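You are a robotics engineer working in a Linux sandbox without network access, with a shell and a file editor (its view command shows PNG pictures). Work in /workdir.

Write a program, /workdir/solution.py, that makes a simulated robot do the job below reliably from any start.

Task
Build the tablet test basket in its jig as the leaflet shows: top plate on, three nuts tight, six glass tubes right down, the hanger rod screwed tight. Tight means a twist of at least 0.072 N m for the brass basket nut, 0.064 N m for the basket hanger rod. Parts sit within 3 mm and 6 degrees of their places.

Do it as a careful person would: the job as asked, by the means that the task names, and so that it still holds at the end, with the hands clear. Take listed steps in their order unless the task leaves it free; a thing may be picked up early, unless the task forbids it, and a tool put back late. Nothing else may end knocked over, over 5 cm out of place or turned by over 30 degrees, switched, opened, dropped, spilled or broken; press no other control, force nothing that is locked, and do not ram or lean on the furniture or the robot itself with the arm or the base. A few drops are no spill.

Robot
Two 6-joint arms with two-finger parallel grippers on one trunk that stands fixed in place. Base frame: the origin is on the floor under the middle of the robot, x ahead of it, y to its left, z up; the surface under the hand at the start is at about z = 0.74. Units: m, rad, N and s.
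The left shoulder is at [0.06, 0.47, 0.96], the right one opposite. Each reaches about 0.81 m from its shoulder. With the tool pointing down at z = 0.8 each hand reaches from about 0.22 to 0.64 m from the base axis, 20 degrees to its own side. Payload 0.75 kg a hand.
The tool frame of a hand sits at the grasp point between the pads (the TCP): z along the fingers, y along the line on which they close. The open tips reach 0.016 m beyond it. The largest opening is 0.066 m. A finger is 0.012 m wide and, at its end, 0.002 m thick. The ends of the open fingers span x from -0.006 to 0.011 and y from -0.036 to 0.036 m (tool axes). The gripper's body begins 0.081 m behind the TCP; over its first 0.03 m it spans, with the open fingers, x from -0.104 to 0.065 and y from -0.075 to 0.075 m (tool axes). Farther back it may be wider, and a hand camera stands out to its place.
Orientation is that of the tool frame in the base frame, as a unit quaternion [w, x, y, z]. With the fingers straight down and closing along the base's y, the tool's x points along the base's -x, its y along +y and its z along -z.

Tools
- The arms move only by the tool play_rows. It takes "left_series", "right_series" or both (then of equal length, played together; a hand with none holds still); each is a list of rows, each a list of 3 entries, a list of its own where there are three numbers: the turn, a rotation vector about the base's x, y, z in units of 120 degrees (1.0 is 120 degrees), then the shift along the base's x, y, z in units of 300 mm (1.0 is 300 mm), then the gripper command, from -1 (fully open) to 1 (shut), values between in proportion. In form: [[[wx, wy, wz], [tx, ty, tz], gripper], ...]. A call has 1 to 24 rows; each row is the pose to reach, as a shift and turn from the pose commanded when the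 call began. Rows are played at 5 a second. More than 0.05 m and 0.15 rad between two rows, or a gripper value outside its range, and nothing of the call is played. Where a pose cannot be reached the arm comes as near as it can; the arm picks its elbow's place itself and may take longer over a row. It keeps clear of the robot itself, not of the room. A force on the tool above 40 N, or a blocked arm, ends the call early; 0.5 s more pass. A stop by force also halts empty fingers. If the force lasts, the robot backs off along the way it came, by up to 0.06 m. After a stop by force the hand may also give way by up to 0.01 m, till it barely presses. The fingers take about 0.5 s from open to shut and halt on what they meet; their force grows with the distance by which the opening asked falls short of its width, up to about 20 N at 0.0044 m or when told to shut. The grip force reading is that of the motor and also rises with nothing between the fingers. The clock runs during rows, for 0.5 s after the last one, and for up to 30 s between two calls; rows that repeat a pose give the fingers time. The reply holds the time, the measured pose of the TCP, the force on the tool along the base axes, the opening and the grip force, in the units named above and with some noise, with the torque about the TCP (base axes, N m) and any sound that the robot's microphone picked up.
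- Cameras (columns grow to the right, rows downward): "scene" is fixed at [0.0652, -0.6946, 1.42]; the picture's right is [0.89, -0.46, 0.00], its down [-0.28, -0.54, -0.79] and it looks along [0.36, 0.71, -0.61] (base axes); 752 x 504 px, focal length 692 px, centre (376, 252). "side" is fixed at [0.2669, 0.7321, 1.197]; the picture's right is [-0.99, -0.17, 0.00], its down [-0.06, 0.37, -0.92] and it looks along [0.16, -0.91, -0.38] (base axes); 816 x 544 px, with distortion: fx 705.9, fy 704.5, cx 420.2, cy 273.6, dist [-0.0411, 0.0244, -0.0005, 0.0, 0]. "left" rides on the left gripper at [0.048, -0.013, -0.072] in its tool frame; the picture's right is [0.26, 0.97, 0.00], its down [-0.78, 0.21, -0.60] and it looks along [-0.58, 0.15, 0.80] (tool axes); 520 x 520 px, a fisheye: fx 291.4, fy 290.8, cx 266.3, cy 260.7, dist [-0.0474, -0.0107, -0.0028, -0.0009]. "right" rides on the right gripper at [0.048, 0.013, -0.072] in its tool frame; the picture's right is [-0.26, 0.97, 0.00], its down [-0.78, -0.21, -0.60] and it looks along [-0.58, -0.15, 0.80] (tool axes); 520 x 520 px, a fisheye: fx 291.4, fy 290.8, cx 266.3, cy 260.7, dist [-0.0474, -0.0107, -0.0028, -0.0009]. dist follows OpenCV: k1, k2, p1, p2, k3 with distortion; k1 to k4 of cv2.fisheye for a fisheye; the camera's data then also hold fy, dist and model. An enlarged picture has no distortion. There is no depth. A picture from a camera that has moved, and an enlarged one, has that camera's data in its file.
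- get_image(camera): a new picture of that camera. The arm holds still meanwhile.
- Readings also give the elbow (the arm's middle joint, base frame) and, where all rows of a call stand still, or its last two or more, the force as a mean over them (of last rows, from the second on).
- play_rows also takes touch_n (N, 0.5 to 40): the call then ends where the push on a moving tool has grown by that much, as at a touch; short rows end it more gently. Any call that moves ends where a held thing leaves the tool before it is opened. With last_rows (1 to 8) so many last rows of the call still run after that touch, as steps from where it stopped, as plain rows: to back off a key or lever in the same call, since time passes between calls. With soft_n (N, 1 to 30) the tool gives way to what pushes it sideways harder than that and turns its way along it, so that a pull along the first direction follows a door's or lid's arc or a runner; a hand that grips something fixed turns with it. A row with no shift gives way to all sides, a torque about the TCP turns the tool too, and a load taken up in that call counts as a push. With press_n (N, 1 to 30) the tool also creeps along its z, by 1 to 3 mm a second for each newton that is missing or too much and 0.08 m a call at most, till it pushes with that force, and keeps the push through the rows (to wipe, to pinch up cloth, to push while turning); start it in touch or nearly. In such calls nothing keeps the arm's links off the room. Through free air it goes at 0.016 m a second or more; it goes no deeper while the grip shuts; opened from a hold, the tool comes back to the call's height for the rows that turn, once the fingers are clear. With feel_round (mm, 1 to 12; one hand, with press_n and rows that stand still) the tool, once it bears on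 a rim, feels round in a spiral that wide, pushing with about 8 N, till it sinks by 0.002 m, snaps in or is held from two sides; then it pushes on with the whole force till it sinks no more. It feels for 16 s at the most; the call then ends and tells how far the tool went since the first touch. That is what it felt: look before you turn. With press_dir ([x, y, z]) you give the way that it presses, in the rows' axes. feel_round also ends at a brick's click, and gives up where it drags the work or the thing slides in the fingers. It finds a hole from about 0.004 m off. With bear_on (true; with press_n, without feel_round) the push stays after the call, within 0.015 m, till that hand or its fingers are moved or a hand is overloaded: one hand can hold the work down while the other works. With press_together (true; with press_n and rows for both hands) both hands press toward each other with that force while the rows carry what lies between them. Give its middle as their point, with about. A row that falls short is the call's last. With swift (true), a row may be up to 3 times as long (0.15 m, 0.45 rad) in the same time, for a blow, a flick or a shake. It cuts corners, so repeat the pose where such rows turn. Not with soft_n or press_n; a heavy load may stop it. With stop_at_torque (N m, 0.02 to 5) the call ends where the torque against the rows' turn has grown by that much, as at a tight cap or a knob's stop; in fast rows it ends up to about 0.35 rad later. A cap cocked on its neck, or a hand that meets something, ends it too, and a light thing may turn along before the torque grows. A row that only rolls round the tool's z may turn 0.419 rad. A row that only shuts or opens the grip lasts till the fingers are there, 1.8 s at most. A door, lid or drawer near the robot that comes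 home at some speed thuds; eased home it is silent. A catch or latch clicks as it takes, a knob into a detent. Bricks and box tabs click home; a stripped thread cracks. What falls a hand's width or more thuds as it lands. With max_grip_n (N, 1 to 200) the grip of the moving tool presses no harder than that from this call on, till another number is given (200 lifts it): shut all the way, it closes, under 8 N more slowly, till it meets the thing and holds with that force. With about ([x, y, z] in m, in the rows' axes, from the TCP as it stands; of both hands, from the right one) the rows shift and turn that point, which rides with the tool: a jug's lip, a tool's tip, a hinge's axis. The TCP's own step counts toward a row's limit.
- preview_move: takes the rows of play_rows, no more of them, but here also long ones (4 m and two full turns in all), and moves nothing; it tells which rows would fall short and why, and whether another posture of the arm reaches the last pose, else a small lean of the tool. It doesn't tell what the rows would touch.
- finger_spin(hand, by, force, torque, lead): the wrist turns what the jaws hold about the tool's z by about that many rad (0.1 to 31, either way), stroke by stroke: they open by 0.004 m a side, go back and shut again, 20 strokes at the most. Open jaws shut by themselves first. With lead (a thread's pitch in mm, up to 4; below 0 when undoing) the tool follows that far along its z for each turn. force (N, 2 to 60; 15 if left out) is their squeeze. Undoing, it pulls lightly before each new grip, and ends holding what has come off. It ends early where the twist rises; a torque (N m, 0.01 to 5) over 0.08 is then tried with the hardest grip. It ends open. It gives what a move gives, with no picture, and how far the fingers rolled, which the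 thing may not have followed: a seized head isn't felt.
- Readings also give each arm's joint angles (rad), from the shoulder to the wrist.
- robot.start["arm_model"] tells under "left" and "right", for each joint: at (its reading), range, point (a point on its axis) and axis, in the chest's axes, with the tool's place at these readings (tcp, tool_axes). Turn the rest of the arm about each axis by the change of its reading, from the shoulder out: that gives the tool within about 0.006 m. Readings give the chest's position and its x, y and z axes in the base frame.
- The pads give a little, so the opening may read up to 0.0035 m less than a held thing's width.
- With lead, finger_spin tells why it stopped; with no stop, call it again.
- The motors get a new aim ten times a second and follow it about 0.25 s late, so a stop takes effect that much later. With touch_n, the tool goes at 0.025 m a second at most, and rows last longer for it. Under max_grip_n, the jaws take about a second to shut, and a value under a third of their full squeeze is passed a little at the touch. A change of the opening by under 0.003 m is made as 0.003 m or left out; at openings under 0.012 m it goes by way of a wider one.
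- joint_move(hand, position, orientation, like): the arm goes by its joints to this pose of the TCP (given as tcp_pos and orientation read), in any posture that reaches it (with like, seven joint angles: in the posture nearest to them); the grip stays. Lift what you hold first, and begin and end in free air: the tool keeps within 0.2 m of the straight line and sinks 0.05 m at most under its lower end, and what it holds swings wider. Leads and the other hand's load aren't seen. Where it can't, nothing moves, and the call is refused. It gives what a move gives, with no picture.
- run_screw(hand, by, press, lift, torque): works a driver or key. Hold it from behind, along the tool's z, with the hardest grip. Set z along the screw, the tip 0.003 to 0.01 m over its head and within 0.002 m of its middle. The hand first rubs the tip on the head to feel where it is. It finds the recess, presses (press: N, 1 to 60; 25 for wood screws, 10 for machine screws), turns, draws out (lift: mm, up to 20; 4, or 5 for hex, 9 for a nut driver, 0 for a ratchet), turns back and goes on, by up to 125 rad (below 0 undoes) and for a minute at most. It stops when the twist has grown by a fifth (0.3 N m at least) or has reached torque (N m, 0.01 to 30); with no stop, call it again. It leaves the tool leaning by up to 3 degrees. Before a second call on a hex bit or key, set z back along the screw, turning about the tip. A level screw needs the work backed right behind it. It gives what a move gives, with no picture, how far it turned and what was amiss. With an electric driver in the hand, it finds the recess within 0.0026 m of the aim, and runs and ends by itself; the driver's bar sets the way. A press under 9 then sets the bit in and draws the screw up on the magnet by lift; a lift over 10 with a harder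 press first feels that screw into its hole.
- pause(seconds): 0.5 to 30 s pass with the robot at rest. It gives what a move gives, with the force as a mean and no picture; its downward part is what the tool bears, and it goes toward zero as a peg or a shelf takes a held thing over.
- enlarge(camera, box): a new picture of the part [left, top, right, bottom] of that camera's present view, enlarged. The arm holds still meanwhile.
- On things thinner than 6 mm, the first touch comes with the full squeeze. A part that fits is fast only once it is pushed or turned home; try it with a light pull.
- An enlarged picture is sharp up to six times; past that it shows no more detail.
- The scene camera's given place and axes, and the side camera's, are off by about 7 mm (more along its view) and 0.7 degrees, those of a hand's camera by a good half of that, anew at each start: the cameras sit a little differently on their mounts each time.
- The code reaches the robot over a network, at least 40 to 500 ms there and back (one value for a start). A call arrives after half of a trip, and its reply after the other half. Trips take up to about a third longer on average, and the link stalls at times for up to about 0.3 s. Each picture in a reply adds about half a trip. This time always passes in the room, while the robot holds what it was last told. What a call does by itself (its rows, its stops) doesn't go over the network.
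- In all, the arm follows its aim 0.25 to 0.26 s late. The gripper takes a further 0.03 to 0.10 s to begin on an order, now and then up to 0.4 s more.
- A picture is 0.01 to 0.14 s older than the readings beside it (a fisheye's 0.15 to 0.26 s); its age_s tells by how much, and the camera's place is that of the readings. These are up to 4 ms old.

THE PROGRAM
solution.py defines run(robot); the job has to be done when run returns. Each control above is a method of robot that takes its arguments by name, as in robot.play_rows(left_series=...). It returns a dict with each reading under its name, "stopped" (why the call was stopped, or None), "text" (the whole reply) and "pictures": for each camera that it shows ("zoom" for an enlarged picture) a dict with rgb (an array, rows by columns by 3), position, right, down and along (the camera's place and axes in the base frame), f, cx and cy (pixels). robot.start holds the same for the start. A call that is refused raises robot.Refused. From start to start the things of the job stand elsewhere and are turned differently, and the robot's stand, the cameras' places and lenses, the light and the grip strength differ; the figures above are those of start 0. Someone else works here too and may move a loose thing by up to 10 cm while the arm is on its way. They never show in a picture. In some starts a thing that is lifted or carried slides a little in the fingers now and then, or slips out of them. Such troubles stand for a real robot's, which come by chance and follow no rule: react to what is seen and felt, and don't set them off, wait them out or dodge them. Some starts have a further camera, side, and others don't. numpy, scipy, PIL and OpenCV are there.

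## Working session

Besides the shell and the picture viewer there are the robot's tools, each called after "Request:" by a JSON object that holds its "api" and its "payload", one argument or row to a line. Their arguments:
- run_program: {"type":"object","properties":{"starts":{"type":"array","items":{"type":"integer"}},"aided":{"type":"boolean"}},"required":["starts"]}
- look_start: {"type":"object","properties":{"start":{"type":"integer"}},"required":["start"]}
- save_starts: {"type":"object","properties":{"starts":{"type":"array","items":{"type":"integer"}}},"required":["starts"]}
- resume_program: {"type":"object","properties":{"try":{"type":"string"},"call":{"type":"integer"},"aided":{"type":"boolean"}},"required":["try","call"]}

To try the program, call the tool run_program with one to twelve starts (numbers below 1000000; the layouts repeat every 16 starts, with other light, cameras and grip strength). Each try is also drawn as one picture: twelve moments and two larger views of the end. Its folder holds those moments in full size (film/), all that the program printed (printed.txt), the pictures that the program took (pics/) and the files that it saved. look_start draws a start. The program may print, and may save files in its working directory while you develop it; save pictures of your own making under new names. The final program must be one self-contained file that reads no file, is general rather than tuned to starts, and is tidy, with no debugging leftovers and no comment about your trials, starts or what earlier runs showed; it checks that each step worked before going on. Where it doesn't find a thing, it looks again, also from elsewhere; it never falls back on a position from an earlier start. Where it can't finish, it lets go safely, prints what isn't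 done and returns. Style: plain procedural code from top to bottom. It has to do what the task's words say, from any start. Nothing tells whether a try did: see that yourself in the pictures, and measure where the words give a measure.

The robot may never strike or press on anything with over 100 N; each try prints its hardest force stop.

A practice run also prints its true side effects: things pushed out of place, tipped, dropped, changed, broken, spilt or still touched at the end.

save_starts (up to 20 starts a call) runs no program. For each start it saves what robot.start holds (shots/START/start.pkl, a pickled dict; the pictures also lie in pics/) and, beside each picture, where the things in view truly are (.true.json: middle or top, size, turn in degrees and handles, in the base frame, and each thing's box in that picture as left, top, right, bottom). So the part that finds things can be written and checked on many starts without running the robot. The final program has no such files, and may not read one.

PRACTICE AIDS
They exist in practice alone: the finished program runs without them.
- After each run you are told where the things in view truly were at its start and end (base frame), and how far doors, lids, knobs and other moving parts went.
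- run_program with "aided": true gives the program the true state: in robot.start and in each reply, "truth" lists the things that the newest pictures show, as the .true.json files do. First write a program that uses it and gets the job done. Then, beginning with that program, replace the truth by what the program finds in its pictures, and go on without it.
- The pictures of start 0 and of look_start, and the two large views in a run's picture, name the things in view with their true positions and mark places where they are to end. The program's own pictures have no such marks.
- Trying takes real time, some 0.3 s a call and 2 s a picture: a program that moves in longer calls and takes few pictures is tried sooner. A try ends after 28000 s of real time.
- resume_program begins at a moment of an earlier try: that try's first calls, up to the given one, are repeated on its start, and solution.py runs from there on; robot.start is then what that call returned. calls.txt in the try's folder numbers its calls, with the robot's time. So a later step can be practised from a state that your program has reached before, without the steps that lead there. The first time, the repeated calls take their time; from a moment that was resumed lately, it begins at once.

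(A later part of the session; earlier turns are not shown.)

```bash
cd /workdir/src; wc -l *; cat a_head.py b_arm.py
```

```text
  146 a_head.py
  130 b_arm.py
  299 c_see.py
  159 d_room.py
  195 e_find.py
  317 f_plan.py
  234 g_hand.py
   97 h_screw.py
   78 i_run.py
 1655 total
"""Build the tablet test basket in its jig: top plate, three nuts, six tubes, hanger rod.

Poses are 4 x 4 matrices in metres. The "room" frame is level, with the table at TABLE.
Both arms are calibrated against the jig with their own cameras, and every part is found
again right before it is taken and measured in the fingers before it is set down.
"""
import cv2
import numpy as np
from scipy.optimize import least_squares
from scipy.spatial.transform import Rotation

cv2.setNumThreads(1)

# ---------------------------------------------------------------- the robot

HANDS = ("left", "right")
SIDE = {"left": 1.0, "right": -1.0}
UPPER_ARM = np.array([0.05955, 0.0, 0.3])
FOREARM = 0.3
HAND_LENGTH = 0.19974
JOINT_LOW = np.array([-3.0, -1.75, 0.5, -2.9, 0.25, -2.95])
JOINT_HIGH = np.array([3.0, 1.17, 3.0, 2.9, 2.15, 2.95])
TIP = 0.016
FULL_OPENING = 0.066
UP = np.array([0.0, 0.0, 1.0])

# ---------------------------------------------------------------- the parts
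# Each part has its origin in the middle of its foot and z along its axis; the jig's origin is in its top face.

TABLE = 0.74
JIG_HALF, JIG_TOP = 0.062, 0.016
FLOOR, SHOULDER, STUD_TOP = 0.0032, 0.062, 0.0745
POSTS = [0.041 * np.array([np.cos(a), np.sin(a)]) for a in np.radians([0, 120, 240])]
SOCKETS = [0.0285 * np.array([np.cos(a), np.sin(a)]) for a in np.radians([30, 90, 150, 210, 270, 330])]
PLATE_TOP, BOSS_TOP, BOSS_STUD_TOP = 0.0065, 0.0183, 0.024
NUT_TOP = 0.013
TUBE_RADIUS, TUBE_TOP = 0.0124, 0.0775
SLEEVE_TOP, KNOB_FOOT, ROD_TOP = 0.010, 0.074, 0.090
STAND_RADIUS = 0.026


# ---------------------------------------------------------------- geometry

def rot(vector):
    return cv2.Rodrigues(np.asarray(vector, float))[0]


def rot_y(angle):
    c, s = np.cos(angle), np.sin(angle)
    return np.array([[c, 0, s], [0, 1, 0], [-s, 0, c]])


def rot_z(angle):
    c, s = np.cos(angle), np.sin(angle)
    return np.array([[c, -s, 0], [s, c, 0], [0, 0, 1]])


def rotvec(matrix):
    return Rotation.from_matrix(matrix[:3, :3]).as_rotvec()


def pose(turn=None, place=(0, 0, 0)):
    result = np.eye(4)
    result[:3, 3] = place
    if turn is not None:
        result[:3, :3] = turn
    return result


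def shift(x=0.0, y=0.0, z=0.0):
    return pose(None, (x, y, z))


def nudge(six):
    return pose(rot(six[:3]), six[3:6])


def inverse(frame):
    return pose(frame[:3, :3].T, -frame[:3, :3].T @ frame[:3, 3])


def apply(frame, points):
    return np.asarray(points) @ frame[:3, :3].T + frame[:3, 3]


def length(vector):
    return float(np.linalg.norm(vector))


def lattice(xs, ys, zs):
    return np.stack(np.meshgrid(xs, ys, zs), -1).reshape(-1, 3)


def unit(vector):
    return vector / (np.linalg.norm(vector, axis=-1, keepdims=True) + 1e-12)


def heading(vector):
    return float(np.arctan2(vector[1], vector[0]))


def wrap(angle, period=2 * np.pi):
    return (angle + period / 2) % period - period / 2


def swing(a, b):
    """The smallest rotation that takes direction a to direction b."""
    axis = np.cross(unit(a), unit(b))
    return rot(unit(axis) * np.arctan2(length(axis), unit(a) @ unit(b)))


def aim(yaw, tilt=0.0):
    """Fingers down, then leaning by tilt so that they point toward yaw, away from the camera."""
    return rot_z(yaw) @ rot_y(-tilt) @ np.diag([-1.0, 1.0, -1.0])


def between(a, b, share):
    turn = rot(rotvec(b[:3, :3] @ a[:3, :3].T) * share)
    return pose(turn @ a[:3, :3], a[:3, 3] + (b[:3, 3] - a[:3, 3]) * share)


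# ---------------------------------------------------------------- kinematics

def shoulder(hand):
    return np.array([0.06, 0.47 * SIDE[hand], 0.96])


def forward(hand, q):
    turn = rot_z(q[0]) @ rot_y(q[1])
    elbow = shoulder(hand) + turn @ UPPER_ARM
    turn = turn @ rot_y(q[2])
    wrist = elbow + FOREARM * turn[:, 2]
    turn = turn @ rot_z(q[3]) @ rot_y(q[4]) @ rot_z(q[5])
    return pose(turn, wrist + HAND_LENGTH * turn[:, 2])


def backward(hand, tool):
    """Joint angles with the elbow up; a pose beyond reach gives the straight arm."""
    wrist = tool[:3, 3] - HAND_LENGTH * tool[:3, 2] - shoulder(hand)
    upper, crook = length(UPPER_ARM), np.arctan2(UPPER_ARM[0], UPPER_ARM[2])
    bend = np.arccos(np.clip((wrist @ wrist - upper ** 2 - FOREARM ** 2) / (2 * upper * FOREARM), -1, 1))
    lean = np.arctan2(length(wrist[:2]), wrist[2]) - np.arctan2(FOREARM * np.sin(bend), upper + FOREARM * np.cos(bend))
    rest = (rot_z(heading(wrist)) @ rot_y(lean + bend)).T @ tool[:3, :3]
    return np.array([heading(wrist), lean - crook, bend + crook, np.arctan2(rest[1, 2], rest[0, 2]),
                     np.arccos(np.clip(rest[2, 2], -1, 1)), np.arctan2(rest[2, 1], -rest[2, 0])])



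def located(arm, q=None):
    """Where the tool truly is in the room when the joints read q."""
    q = arm["q"] if q is None else q
    return shift(*arm["error"][6:9]) @ forward(arm["hand"], q + arm["error"][:6]) @ nudge(arm["error"][9:])


def joints_for(arm, tool):
    return backward(arm["hand"], shift(*-arm["error"][6:9]) @ tool @ inverse(nudge(arm["error"][9:]))) - arm["error"][:6]


def within_reach(q):
    return bool((q > JOINT_LOW).all() and (q < JOINT_HIGH).all())


def lag(q, way):
    """How far the soft joints trail their command, from weight and from friction against their way."""
    forearm = rot_y(q[1] + q[2])
    tool = forearm @ rot_z(q[3]) @ rot_y(q[4])
    out = FOREARM * forearm[0, 2] + 0.07 * tool[0, 2]
    load = 1.6 * (rot_y(q[1]) @ UPPER_ARM)[0] + out
    pull = np.array([-tool[1, 2], tool[0, 2], 0.0])
    sag = np.array([0, 7.5 + 27 * load, 26 * out, 12 * pull @ forearm[:, 2], 16 * pull @ tool[:, 1], 0])
    drag = np.array([2.7, 3.5 + 27 * load, 9, 2.3, 2.5, 3.2])
    return (sag - way * drag) / 1000


# ---------------------------------------------------------------- moving

def new_arm(robot, hand):
    picture = robot.start["pictures"][hand]
    arm = {"robot": robot, "hand": hand, "error": np.zeros(15), "grip": -1.0, "fixes": [], "held": None,
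           "lens": (picture["f"], np.array([picture["cx"], picture["cy"]]), np.array(picture["rgb"].shape[1::-1]))}
    take_reading(arm, robot.start)
    arm["mount"] = inverse(located(arm)) @ camera_pose(picture)
    return arm


def take_reading(arm, reply):
    hand = arm["hand"]
    turn = Rotation.from_quat(np.roll(reply[hand + "_orientation"], -1)).as_matrix()
    arm["q"] = backward(hand, pose(turn, reply[hand + "_tcp_pos"]))
    arm["width"] = reply[hand + "_width"]
    arm["force"] = np.array(reply[hand + "_wrist_force"])
    arm["torque"] = np.array(reply[hand + "_torque"])
    arm["rested"] = False


def come_to_rest(arm):
    """Pictures are older than the readings, so the arm has to stand still a little before one is taken."""
    if not arm["rested"]:
        take_reading(arm, arm["robot"].pause(seconds=0.5))
        arm["rested"] = True


def jump(arm, q):
    """Go by the joints to q. Afterwards the commanded pose is known again."""
    arm["command"] = q - lag(q, 0)
    tool = forward(arm["hand"], arm["command"])
    turn = np.roll(Rotation.from_matrix(tool[:3, :3]).as_quat(), 1)
    try:
        take_reading(arm, arm["robot"].joint_move(hand=arm["hand"], position=tool[:3, 3].tolist(), orientation=turn.tolist()))
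    except arm["robot"].Refused:
        arm["command"] = arm["q"]


def play(arm, steps, **options):
    """Play (joint command, grip) steps as rows. False if the robot stopped early."""
    hand, rows, last, pace = arm["hand"], [], arm["command"], 3.3 if options.get("swift") else 1
    for command, grip in steps:
        a, b = forward(hand, last), forward(hand, command)
        count = int(max(length(b[:3, 3] - a[:3, 3]) / 0.04, length(rotvec(b @ inverse(a))) / 0.13) / pace) + 1
        rows += [(last + (command - last) * (i + 1) / count, grip) for i in range(count)]
        last = command
    for first in range(0, len(rows), 24):
        origin, series = forward(hand, arm["command"]), []
        for command, grip in rows[first:first + 24]:
            tool = forward(hand, command)
            series.append([(rotvec(tool @ inverse(origin)) / np.radians(120)).tolist(),
                           ((tool[:3, 3] - origin[:3, 3]) / 0.3).tolist(), float(grip)])
        reply = arm["robot"].play_rows(**{hand + "_series": series}, **options)
        take_reading(arm, reply)
        arm["command"], arm["grip"] = command, grip
        if reply["stopped"] or "out of reach" in reply["text"]:
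            arm["stopped"] = reply["stopped"] or "out of reach"
            jump(arm, arm["q"])
            return False
    return True


def commands_for(arm, path):
    """Joint commands that pull the soft joints along the path, wait for them, and then just bear their weight."""
    commands, way, last = [], np.zeros(6), arm["q"]
    for q in path + path[-1:]:
        moving = np.abs(q - last) > 0.001
        way, last = np.where(moving, np.sign(q - last), way), np.where(moving, q, last)
        commands.append(q - lag(q, way))
    return commands + [path[-1] - lag(path[-1], 0)]


def follow(arm, path, grip=None):
    """Go along a path of joint angles. What a free arm misses its end by is made up for in the next moves."""
    if not play(arm, [(command, arm["grip"] if grip is None else grip) for command in commands_for(arm, path)]):
        return False
    if abs(arm["force"][2]) < 3 and length((located(arm) - located(arm, path[-1]))[:3, 3]) < 0.006:
        arm["command"] = arm["command"] + 0.2 * (arm["q"] - path[-1])
    return True


def straight(arm, start, goal, step):
    count = int(max(length(goal[:3, 3] - start[:3, 3]) / step, length(rotvec(goal @ inverse(start))) / 0.1)) + 1
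    return [joints_for(arm, between(start, goal, (i + 1) / count)) for i in range(count)]


def by_joints(start, goal):
    count = int(np.abs((goal - start) * [1.6, 1.6, 1.2, 1, 1, 1]).max() / 0.11) + 1
    return [start + (goal - start) * (i + 1) / count for i in range(count)]


def glide(arm, goal, step=0.006):
    return follow(arm, straight(arm, located(arm), goal, step))


def grip_for(opening):
    return float(np.clip(1 - 2 * opening / FULL_OPENING, -1, 1))


def set_fingers(arm, opening):
    return play(arm, [(arm["command"], grip_for(opening))] * 2)
```

```bash
cd /workdir/src; cat c_see.py d_room.py
```

```text
# ---------------------------------------------------------------- pictures

def camera_pose(picture):
    u, _, v = np.linalg.svd(np.array([picture["right"], picture["down"], picture["along"]]).T)
    return pose(u @ v, picture["position"])


def pixels(view, points):
    local = apply(inverse(view["camera"]), points)
    return local[..., :2] * (view["focal"] / np.maximum(local[..., 2:], 1e-4)) + view["centre"]


def sample(image, spots):
    return cv2.remap(image, np.clip(spots, -9, 9999).astype(np.float32), None, cv2.INTER_LINEAR)


def clear_of_fingers(view, mount, size, margin=0.001):
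    """A mask of the picture without its border and without the fingers."""
    mask = np.pad(np.ones(np.array(size) - 8, np.uint8), 4)
    for side in (1, -1):
        corners = [(x, side * (view["width"] / 2 + y), TIP + margin - back) for back in (0, 0.075)
                   for x in (-0.0014 - margin - 0.355 * back, 0.0084 + margin + 0.25 * back)
                   for y in (0.06 * back - margin, 0.002 + margin + 0.55 * back)]
        spots = pixels({**view, "camera": mount}, np.array(corners)).clip(-20000, 20000)
        cv2.fillConvexPoly(mask, cv2.convexHull(spots.astype(np.int32)), 0)
    return mask


def snap(arm, box, sharpest=np.inf):
    """An enlarged picture of the hand's camera, at most of that focal length, with the posture it was taken in."""
    come_to_rest(arm)
    picture = arm["robot"].enlarge(camera=arm["hand"], box=[int(side) for side in box])["pictures"]["zoom"]
    side = int(len(picture["rgb"]) * min(sharpest / picture["f"], 1))
    scale = side / len(picture["rgb"])
    image = cv2.resize(np.sqrt(picture["rgb"].astype(np.float32) / 255), (side, side), interpolation=cv2.INTER_AREA)
    view = {"image": cv2.GaussianBlur(image, (0, 0), 0.7), "slopes": {},
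            "focal": scale * picture["f"], "centre": scale * np.array([picture["cx"], picture["cy"]]) - 0.5,
            "camera": located(arm) @ arm["mount"], "q": arm["q"], "width": arm["width"]}
    return {**view, "clear": clear_of_fingers(view, arm["mount"], (side, side))}


def look_at(arm, centre, radius):
    """A picture that just holds the ball round centre."""
    focal, middle, size = arm["lens"]
    local = apply(inverse(located(arm) @ arm["mount"]), centre)
    angle = np.arctan2(length(local[:2]), local[2])
    half = np.clip(focal * radius / length(local), 45, 150)
    middle = np.clip(middle + focal * angle * (1 - 0.05 * angle ** 2) * unit(local[:2]), half + 30, size - half - 30)
    corner, half = np.round(middle - half), round(half)
    return snap(arm, [*corner, *(corner + 2 * half)], 5000 * length(local))


def in_sight(view, points):
    return sample(view["clear"], pixels(view, points)[None])[0] > 0


# ---------------------------------------------------------------- outlines
# An outline is an array of edge points: place, tangent, and the way to the brighter side (zero if unknown).

def circle(eye, radius, z, centre=(0, 0), count=24, arc=(0, 180), bright=0):
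    """arc is in degrees from the side that faces the eye; bright is 1 outside and -1 inside."""
    half = np.radians(arc[0] + (np.arange(count // 2) + 0.5) / (count // 2) * (arc[1] - arc[0]))
    angles = heading(eye[:2] - centre) + np.r_[half, -half]
    out = np.stack([np.cos(angles), np.sin(angles), 0 * angles], 1)
    return np.stack([[*centre, z] + radius * out, out[:, [1, 0, 2]] * [-1, 1, 0], bright * out], 1)


def segment(start, end, count, bright=(0, 0, 0)):
    start, end = np.array(start, float), np.array(end, float)
    places = start + (np.arange(count)[:, None] + 0.5) / count * (end - start)
    return np.stack([places, 0 * places + unit(end - start), 0 * places + bright], 1)


def flanks(eye, radius, low, high, centre=(0, 0), count=8, bright=0):
    """The two sides of a cylinder as the eye sees them."""
    spread = np.arccos(min(radius / (length(eye[:2] - centre) + 1e-9), 1))
    lines = []
    for angle in heading(eye[:2] - centre) + np.array([spread, -spread]):
        out = np.array([np.cos(angle), np.sin(angle), 0])
        lines.append(segment([*centre, low] + radius * out, [*centre, high] + radius * out, count, bright * out))
    return np.vstack(lines)


def finger_edges(eye, width):
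    lines = []
    for side in (1, -1):
        y = side * width / 2
        lines.append(segment((0.0084, y + side * 0.002, TIP), (0.01449, y + side * 0.01505, TIP - 0.03), 14))
        if side * eye[1] < width / 2 - 0.002:
            lines.append(segment((-0.0014, y, TIP), (-0.0227, y + side * 0.00588, TIP - 0.06), 20))
            lines.append(segment((0.0006, y, TIP), (0.0064, y, TIP), 5))
    return np.vstack(lines)


def jig_edges(eye):
    lines = [circle(eye, 0.0489, 0.010, count=60, arc=(70, 180), bright=1), circle(eye, 0.0489, 0.003, count=36, arc=(0, 75), bright=1)]
    for quarter in range(4):
        out, along = rot_z(quarter * np.pi / 2)[:, :2].T * JIG_HALF
        lines.append(segment(out - along, out + along, 24, -unit(out)))
        if eye @ unit(out) > JIG_HALF + 0.01:
            for end in (1, -1):
                lines.append(segment(out + end * along - JIG_TOP * UP, out + 0.3 * end * along - JIG_TOP * UP, 8))
    for post in POSTS:
        lines += [flanks(eye, 0.0045, 0.010, SHOULDER, post, 12), circle(eye, 0.0045, SHOULDER, post, 12),
                  flanks(eye, 0.00185, SHOULDER + 0.003, STUD_TOP - 0.001, post, 6)]
    for socket in SOCKETS:
        lines += [circle(eye, 0.01375, 0.010, socket, 20), circle(eye, 0.013, FLOOR, socket, 8, (120, 180))]
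    return np.vstack(lines)


def plate_edges(eye):
    lines = [circle(eye, 0.049, PLATE_TOP, count=50, arc=(70, 180), bright=1), circle(eye, 0.049, 0, count=36, arc=(0, 80), bright=1),
             circle(eye, 0.007, BOSS_TOP, count=20, bright=-1)]
    for socket in SOCKETS:
        lines += [circle(eye, 0.0136, PLATE_TOP, socket, 24), circle(eye, 0.013, 0, socket, 12, (110, 180))]
    return np.vstack(lines + [circle(eye, 0.0033, PLATE_TOP, post, 12) for post in POSTS])


def nut_edges(eye):
    top = eye[2] > 0.0065
    return np.vstack([circle(eye, 0.0076, NUT_TOP, count=40), flanks(eye, 0.0076, 0.004, NUT_TOP - 0.001),
                      circle(eye, 0.0076, 0.003, count=40), circle(eye, 0.0064, 0, count=30),
                      circle(eye, 0.00225, NUT_TOP if top else 0, count=16, bright=1)])


def rod_edges(eye):
    return np.vstack([circle(eye, 0.0109, ROD_TOP, count=40), circle(eye, 0.0109, KNOB_FOOT, count=40),
                      flanks(eye, 0.0109, KNOB_FOOT + 0.001, ROD_TOP - 0.001), flanks(eye, 0.004, 0.02, KNOB_FOOT, count=20),
                      circle(eye, 0.007, 0, count=14, arc=(0, 90)), circle(eye, 0.007, SLEEVE_TOP, arc=(0, 130))])


def tube_edges(eye):
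    """Both faces of the wall, and both borders of the two white rims."""
    lines = [flanks(eye, radius, 0.004, TUBE_TOP - 0.004, count=12) for radius in (TUBE_RADIUS, 0.0106)]
    for z in (0.0006, TUBE_TOP - 0.0006):
        places, tangents, _ = np.moveaxis(circle(eye, 0.01155, z), 1, 0)
        across = unit(np.cross(tangents, eye - places))
        lines += [np.stack([places + side * 0.0012 * across, tangents, -side * across], 1) for side in (1, -1)]
    return np.vstack(lines)


EDGES = {"jig": jig_edges, "plate": plate_edges, "nut": nut_edges, "rod": rod_edges, "tube": tube_edges}

# The opaque cylinders of each kind: centre, radius, bottom, top, centres of tube holes.
DRUMS = {"jig": [((0, 0), 0.0489, 0, 0.010, SOCKETS)] + [(post, 0.0045, 0.010, SHOULDER, ()) for post in POSTS],
         "plate": [((0, 0), 0.049, 0, PLATE_TOP, SOCKETS), ((0, 0), 0.007, PLATE_TOP, BOSS_TOP, ())],
         "nut": [((0, 0), 0.0076, 0.003, NUT_TOP, ()), ((0, 0), 0.0064, 0, 0.003, ())],
         "rod": [((0, 0), 0.0109, KNOB_FOOT, ROD_TOP, ()), ((0, 0), 0.004, 0, KNOB_FOOT, ()), ((0, 0), 0.007, 0, SLEEVE_TOP, ())],
         "tube": [], "fitted tube": [((0, 0), 0.0143, 0, TUBE_TOP, ())]}


def hidden(thing, eye, points, margin=0.0002):
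    to_thing = inverse(thing["pose"])
    points = apply(to_thing, points)
    rays = apply(to_thing, eye) - points + 1e-9
    result = np.zeros(len(points), bool)
    for centre, radius, bottom, top, holes in DRUMS[thing["kind"]]:
        ends = np.sort((np.array([[bottom + margin], [top - margin]]) - points[:, 2]) / rays[:, 2], 0).clip(0, 1)
        flat = points[:, :2] - centre
        nearest = np.clip(-(flat * rays[:, :2]).sum(1) / (rays[:, :2] ** 2).sum(1), *ends)
        hit = (ends[0] < ends[1]) & (((flat + nearest[:, None] * rays[:, :2]) ** 2).sum(1) < (radius - margin) ** 2)
        for hole in holes:
            hit &= (((flat + ends[..., None] * rays[:, :2] - hole) ** 2).sum(2) > 0.0139 ** 2).any(0)
        result |= hit
    return result


def carried(frame, edges):
    return edges @ frame[:3, :3].T + np.outer([1, 0, 0], frame[:3, 3])


def moved(things, move):
    return [{**thing, "pose": move @ thing["pose"]} for thing in things]


def outline(view, things, others=()):
    """The edges of the things that the view should show."""
    eye = view["camera"][:3, 3]
    edges = np.vstack([carried(thing["pose"], EDGES[thing["kind"]](apply(inverse(thing["pose"]), eye))) for thing in things])
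    edges = edges[in_sight(view, edges[:, 0])]
    for thing in [*things, *others]:
        edges = edges[~hidden(thing, eye, edges[:, 0])]
    return edges


# ---------------------------------------------------------------- matching outlines to pictures

def edge_pixels(view, edges):
    """Pixel, unit normal toward the brighter side, and whether that side is known."""
    spots = pixels(view, edges[:, 0])
    normals = unit(pixels(view, edges[:, 0] + 1e-4 * edges[:, 1]) - spots)[:, ::-1] * [1, -1]
    lean = ((pixels(view, edges[:, 0] + 1e-4 * edges[:, 2]) - spots) * normals).sum(1)
    return spots, np.where(lean[:, None] < 0, -normals, normals), np.abs(lean) > 1e-4


def doubled(normals):
    return np.stack([normals[:, 0] ** 2 - normals[:, 1] ** 2, 2 * normals[:, 0] * normals[:, 1]], 1)


def nearest_edges(view, spots, normals, signed, reach):
    """Offset along each normal to the best edge in the picture, and its contrast if it runs the right way."""
    offsets = np.arange(-np.ceil(reach) - 1, np.ceil(reach) + 1.01, 0.5)
    lines = spots[:, None] + offsets[:, None] * normals[:, None]
    aside = (normals[:, ::-1] * [1, -1])[:, None]
    profile = sum(sample(view["image"], lines + k * aside) for k in (-1.2, 0, 1.2)) / 3
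    change = profile[:, 2:] - profile[:, :-2]
    contrast = np.linalg.norm(change, axis=2) * ~(signed[:, None] & (change.sum(2) < 0))
    before, here, after = contrast[:, :-2], contrast[:, 1:-1], contrast[:, 2:]
    merit = np.sqrt(here) * ((here >= before) & (here > after)) * np.exp(-(offsets[2:-2] / reach) ** 2)
    best = np.arange(len(spots)), merit.argmax(1)
    bend = np.minimum(before[best] - 2 * here[best] + after[best], -1e-9)
    gap = offsets[2:-2][best[1]] + np.clip(0.25 * (before[best] - after[best]) / bend, -0.5, 0.5)
    slopes = unit(sample(slope_field(view, 0.5), (spots + gap[:, None] * normals)[None])[0])
    return gap, here[best] * (merit[best] > 0) * ((slopes * doubled(normals)).sum(1) > 0.75)


def fit(views, shape, pivot, spread, reach):
    """The rigid move that lays shape(view, move) on the pictures' edges, and the share of edges that match.

    spread is how far the move may turn about and shift along the axes of the pivot; reach is the first search range.
    """
    six, spread = np.zeros(6), np.array(spread, float) + 1e-7
    for share in (1, 0.7, 0.45, 0.28, 0.15, 0, 0):
        now = pivot @ nudge(six)
        rows, gaps, weights = [np.zeros((0, 6))], [[]], [[]]
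        widest = 2.0
        for view in views:
            edges = shape(view, now @ inverse(pivot))
            if len(edges) < 8:
                continue
            spots, normals, signed = edge_pixels(view, edges)
            slopes = np.stack([((pixels(view, edges[:, 0] + 1e-5 * axis) - spots) * normals).sum(1) / 1e-5 for axis in pivot[:3, :3].T], 1)
            width = max(share * reach * np.median(np.linalg.norm(slopes, axis=1)), 2.0)
            gap, contrast = nearest_edges(view, spots, normals, signed, width)
            levers = (edges[:, 0] - now[:3, 3]) @ pivot[:3, :3]
            rows.append(np.hstack([np.cross(levers, slopes), slopes]) * spread)
            gaps.append(gap)
            weights.append(np.clip((contrast - 0.008) / 0.04, 0, 1))
            widest = max(widest, width)
        rows, gaps, weights = np.vstack(rows), np.concatenate(gaps), np.concatenate(weights)
        step = np.zeros(6)
        for turn in range(6):
            scale = max(widest * 0.6 * 0.7 ** turn, 0.6)
            trust = weights / (1 + ((gaps - rows @ step) / scale) ** 2) ** 2 / (4 * scale ** 2)
            step = np.linalg.solve(rows.T @ (trust[:, None] * rows) + np.eye(6), rows.T @ (trust * gaps) - six / spread)
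        six = six + step * spread
    matched = (np.abs(gaps - rows @ step) < 0.9) * np.minimum(3 * weights, 1)
    return pivot @ nudge(six) @ inverse(pivot), matched.sum() / max(len(matched), 30)


def slope_field(view, blur):
    """Direction of the picture's edges as a doubled angle, at full length from a modest contrast on."""
    blur = max(round(blur * 2) / 2, 0.5)
    if blur not in view["slopes"]:
        view["slopes"][blur] = doubled_slopes(cv2.GaussianBlur(view["image"], (0, 0), blur), 0.05 / (1 + blur))
    return view["slopes"][blur]


def doubled_slopes(image, full):
    across, down = cv2.Sobel(image, -1, 1, 0, scale=1 / 8), cv2.Sobel(image, -1, 0, 1, scale=1 / 8)
    field = np.dstack([(across * across - down * down).sum(2), (2 * across * down).sum(2)])
    power = np.linalg.norm(field, axis=2, keepdims=True)
    return field / (power + full ** 2)


def search(views, shape, pivot, turns, span, step):
    """The best move of the shape among the turns about the pivot, each with all shifts within span along its x and y."""
    ticks, best = np.arange(-round(span / step), round(span / step) + 1) * step, (-np.inf, None)
    shifts = np.stack(np.meshgrid(ticks, ticks), -1).reshape(-1, 2) @ pivot[:3, :2].T
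    for turn in turns:
        move = pivot @ turn @ inverse(pivot)
        total, count = np.zeros(len(shifts)), 0
        for view in views:
            edges = shape(view, move)
            edges = edges[::len(edges) // 150 + 1]
            if len(edges) < 8:
                continue
            wanted = doubled(edge_pixels(view, edges)[1])
            blur = 0.45 * step * view["focal"] / length(edges[:, 0].mean(0) - view["camera"][:3, 3])
            total += np.einsum("spk,pk->s", sample(slope_field(view, blur), pixels(view, shifts[:, None] + edges[:, 0])), wanted)
            count += len(edges)
        total /= max(count, 30)
        if total.max() > best[0]:
            best = (total.max(), shift(*shifts[total.argmax()]) @ move)
    return best[1]


def scan(views, things, others, turns, span, step, pivot=None):
    """Search for things as one body."""
    pivot = pose(None, things[0]["pose"][:3, 3]) if pivot is None else pivot
    return search(views, lambda view, move: outline(view, moved(things, move), others), pivot, turns, span, step)


def match(views, things, others, spread, reach, pivot=None):
    """Fit things as one body. Returns its move and the share of its edges that match."""
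    pivot = things[0]["pose"] if pivot is None else pivot
    return fit(views, lambda view, move: outline(view, moved(things, move), others), pivot, spread, reach)


# ---------------------------------------------------------------- calibration

ERROR_SPREAD = np.r_[[0.05] * 6, 0.03, 0.03, 0.01, [0.005] * 3, [0.001] * 3]
LOOKOUTS = [(0.27, 0.16), (0.27, -0.02), (0.27, 0.32), (0.40, 0.10)]


def resting_place(arm):
    return pose(aim(0), (0.30, 0.42 * SIDE[arm["hand"]], 1.03))


def go_high(arm, tool):
    """Move through the free air above everything on the table."""
    q = joints_for(arm, tool)
    return within_reach(q) and follow(arm, by_joints(arm["q"], q) + [q])


def match_fingers(views, eye):
    """The move that lays the fingers' outlines on the pictures, and the share of them that match."""
    best, pivot = (np.eye(4), 0), pose(None, eye)
    for depth in (0, -0.005, 0.005, -0.01, 0.01, -0.015, 0.015):
        first = search(views, lambda view, move: carried(move, finger_edges(eye, view["width"])), pivot,
                       [shift(z=depth + z) for z in np.linspace(-0.002, 0.002, 5)], 0.015, 0.001)
        for reach, turn in ((0.002, 0.005), (0.001, 0.01)):
            move, share = fit(views, lambda view, move: carried(move @ first, finger_edges(eye, view["width"])),
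                              pivot, [turn] * 3 + [0.003] * 3, reach)
            first = move @ first
        best = max(best, (first, share), key=lambda result: result[1])
    return best


def measure_mount(arm):
    """Find the camera's place on the hand from the outlines of the fingers."""
    views = []
    for opening in (0.030, 0.048, FULL_OPENING):
        set_fingers(arm, opening)
        views.append({**snap(arm, [130, 110, 400, 380]), "camera": arm["mount"]})
    move, share = match_fingers(views, arm["mount"][:3, 3])
    if share > 0.55:
        arm["mount"] = inverse(move) @ arm["mount"]
    return share > 0.55


def calibrate(job, arm):
    """Fit the arm's errors to all camera poses that the jig has given."""
    def misfit(scaled):
        trial, rows = {**arm, "error": scaled * ERROR_SPREAD}, [scaled]
        for q, jig_in_camera in arm["fixes"]:
            off = inverse(job["basket"][0]["pose"]) @ located(trial, q) @ arm["mount"] @ jig_in_camera
            rows += [apply(off, 0.04 * UP) / 0.0005 - 80 * UP, cv2.Rodrigues(off[:3, :3])[0].ravel() / 0.003]
        return np.concatenate(rows)
    arm["error"] = least_squares(misfit, arm["error"] / ERROR_SPREAD, loss="soft_l1", f_scale=2, max_nfev=12).x * ERROR_SPREAD


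def laid_flat(view, image, z, low, step, size):
    """An image of the view laid on the level plane at height z, in cells of one step from low on."""
    lens = np.array([[view["focal"], 0, view["centre"][0]], [0, view["focal"], view["centre"][1]], [0, 0, 1]])
    plane = np.array([[step, 0, low[0]], [0, step, low[1]], [0, 0, z], [0, 0, 1]])
    warp = lens @ inverse(view["camera"])[:3] @ plane
    flat = cv2.warpPerspective(image, warp, size, flags=cv2.INTER_LINEAR | cv2.WARP_INVERSE_MAP)
    flat[np.add.outer(warp[2, 1] * np.arange(size[1]), warp[2, 0] * np.arange(size[0])) < 0.02 - warp[2, 2]] = 0
    return flat


def peaks(score, apart, floor, most):
    tops = np.argwhere((score >= cv2.dilate(score, np.ones((2 * apart + 1,) * 2))) & (score > floor))
    return sorted(map(tuple, tops), key=lambda top: -score[top])[:most]


def jig_guesses(view):
    """Poses of light squares with a dark disc in them."""
    low, step, usual = np.array([0.2, -0.4]), 0.004, np.median(view["image"].min(2))
    grey = laid_flat(view, (view["image"].min(2) - usual) * view["clear"], TABLE + JIG_TOP, low, step, (140, 210))
    x, y = np.meshgrid(*[np.arange(-24, 25) * step] * 2)
    yaws, scores = np.radians(np.arange(-45, 45, 10)), []
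    for yaw in yaws:
        square = np.maximum(abs(x * np.cos(yaw) + y * np.sin(yaw)), abs(y * np.cos(yaw) - x * np.sin(yaw)))
        zones = [(np.hypot(x, y) > 0.055) & (square < 0.058), np.hypot(x, y) < 0.045, (square > 0.068) & (square < 0.082)]
        light, disc, around = [cv2.filter2D(grey, -1, zone / zone.sum()) for zone in zones]
        scores.append(np.minimum(light - disc, light - around))
    return [pose(rot_z(yaws[np.argmax(scores, 0)[top]]), [*(low + step * np.array(top[::-1])), TABLE + JIG_TOP])
            for top in peaks(np.max(scores, 0), 10, 0.03, 3)]


def match_basket(view, basket, others, doubt):
    """The move that lays the basket on the picture when the camera's place is in doubt by that much."""
    move = np.eye(4)
    if doubt > 0.002:
        tries = [shift(z=z * doubt) @ pose(rot_z(yaw * doubt)) for z in (-1, -0.5, 0, 0.5, 1) for yaw in (-5, -2.5, 0, 2.5, 5)]
        move = scan([view], basket, others, tries if doubt > 0.008 else [np.eye(4)], doubt, max(doubt / 8, 0.001))
        move = match([view], moved(basket, move), others, [3 * doubt] * 3 + [doubt] * 3, 0.004)[0] @ move
    better, share = match([view], moved(basket, move), others, [0.01] * 3 + [0.003] * 3, 0.0015)
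    return better @ move, share


def add_fix(job, arm, view, seen):
    arm["fixes"].append((view["q"], inverse(view["camera"]) @ seen))
    calibrate(job, arm)


def find_jig(job, arm):
    """Look for the jig with an arm that is not yet calibrated."""
    for x, y in LOOKOUTS:
        place = np.array([x, y * SIDE[arm["hand"]], 0.99])
        if not go_high(arm, pose(aim(-0.5 * SIDE[arm["hand"]], 0.4), place)):
            continue
        arm["measured"] = arm.get("measured") or measure_mount(arm)
        for guess in jig_guesses(snap(arm, [110, 60, 410, 360])) if arm["measured"] else []:
            view = look_at(arm, guess[:3, 3] + 0.02 * UP, 0.12)
            jigs = [{"kind": "jig", "pose": guess @ pose(rot_z(quarter * np.pi / 2))} for quarter in range(4)]
            fits = [(*match_basket(view, [jig], [], 0.02), jig["pose"]) for jig in jigs]
            move, share, start = max(fits, key=lambda result: result[1])
            if share > 0.55:
                seen = move @ start
                if not job["basket"]:
                    job["basket"].append({"kind": "jig", "pose": pose(rot_z(heading(seen[:, 0])), [*seen[:2, 3], TABLE + JIG_TOP])})
                add_fix(job, arm, view, seen)
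                return True
    return False


def sight_jig(job, arm, doubt):
    """Take the jig from where the hand is, and improve the calibration with it."""
    view = look_at(arm, job["basket"][0]["pose"][:3, 3] + 0.02 * UP, 0.095 + doubt)
    move, share = match_basket(view, [job["basket"][0]], [], doubt)
    if share > 0.55:
        add_fix(job, arm, view, move @ job["basket"][0]["pose"])
    return share > 0.55


def facing_jig(job, arm, turn, distance, height, slant):
    """A tool pose turned about the jig from the shoulder's side, with the jig slant ahead of the fingers."""
    centre = job["basket"][0]["pose"][:3, 3]
    yaw = heading(centre - shoulder(arm["hand"])) + turn * SIDE[arm["hand"]]
    for back in np.arange(distance, 0.4, 0.02):
        tilt = np.clip(np.arctan2(back + 0.06, height + 0.05) - slant, 0, 0.8)
        tool = pose(aim(yaw, tilt), centre + rot_z(yaw) @ [-back, 0, height])
        if within_reach(joints_for(arm, tool)):
            break
    return tool


def calibrate_arm(job, arm):
    if not find_jig(job, arm):
        return False
    for turn, distance, height, slant in ((0, 0.12, 0.2, 0.1), (0.7, 0.12, 0.17, 0.5), (0.9, 0.06, 0.17, 0.0),
                                          (0, 0.02, 0.15, 0.5), (-0.5, 0.04, 0.16, -0.1), (-0.2, 0.16, 0.15, 0.2)):
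        if go_high(arm, facing_jig(job, arm, turn, distance, height, slant)):
            sight_jig(job, arm, 0.016 if len(arm["fixes"]) < 4 else 0.006)
    return len(arm["fixes"]) >= 4


def anchor_room(job, arm):
    """Lay the room's axes on this arm's base."""
    pivot = pose(None, shoulder(arm["hand"]))
    back = pivot @ pose(rot_z(-arm["error"][0])) @ inverse(pivot) @ shift(*-arm["error"][6:8])
    job["basket"][0]["pose"] = back @ job["basket"][0]["pose"]
    arm["error"][[0, 6, 7]] = 0
```

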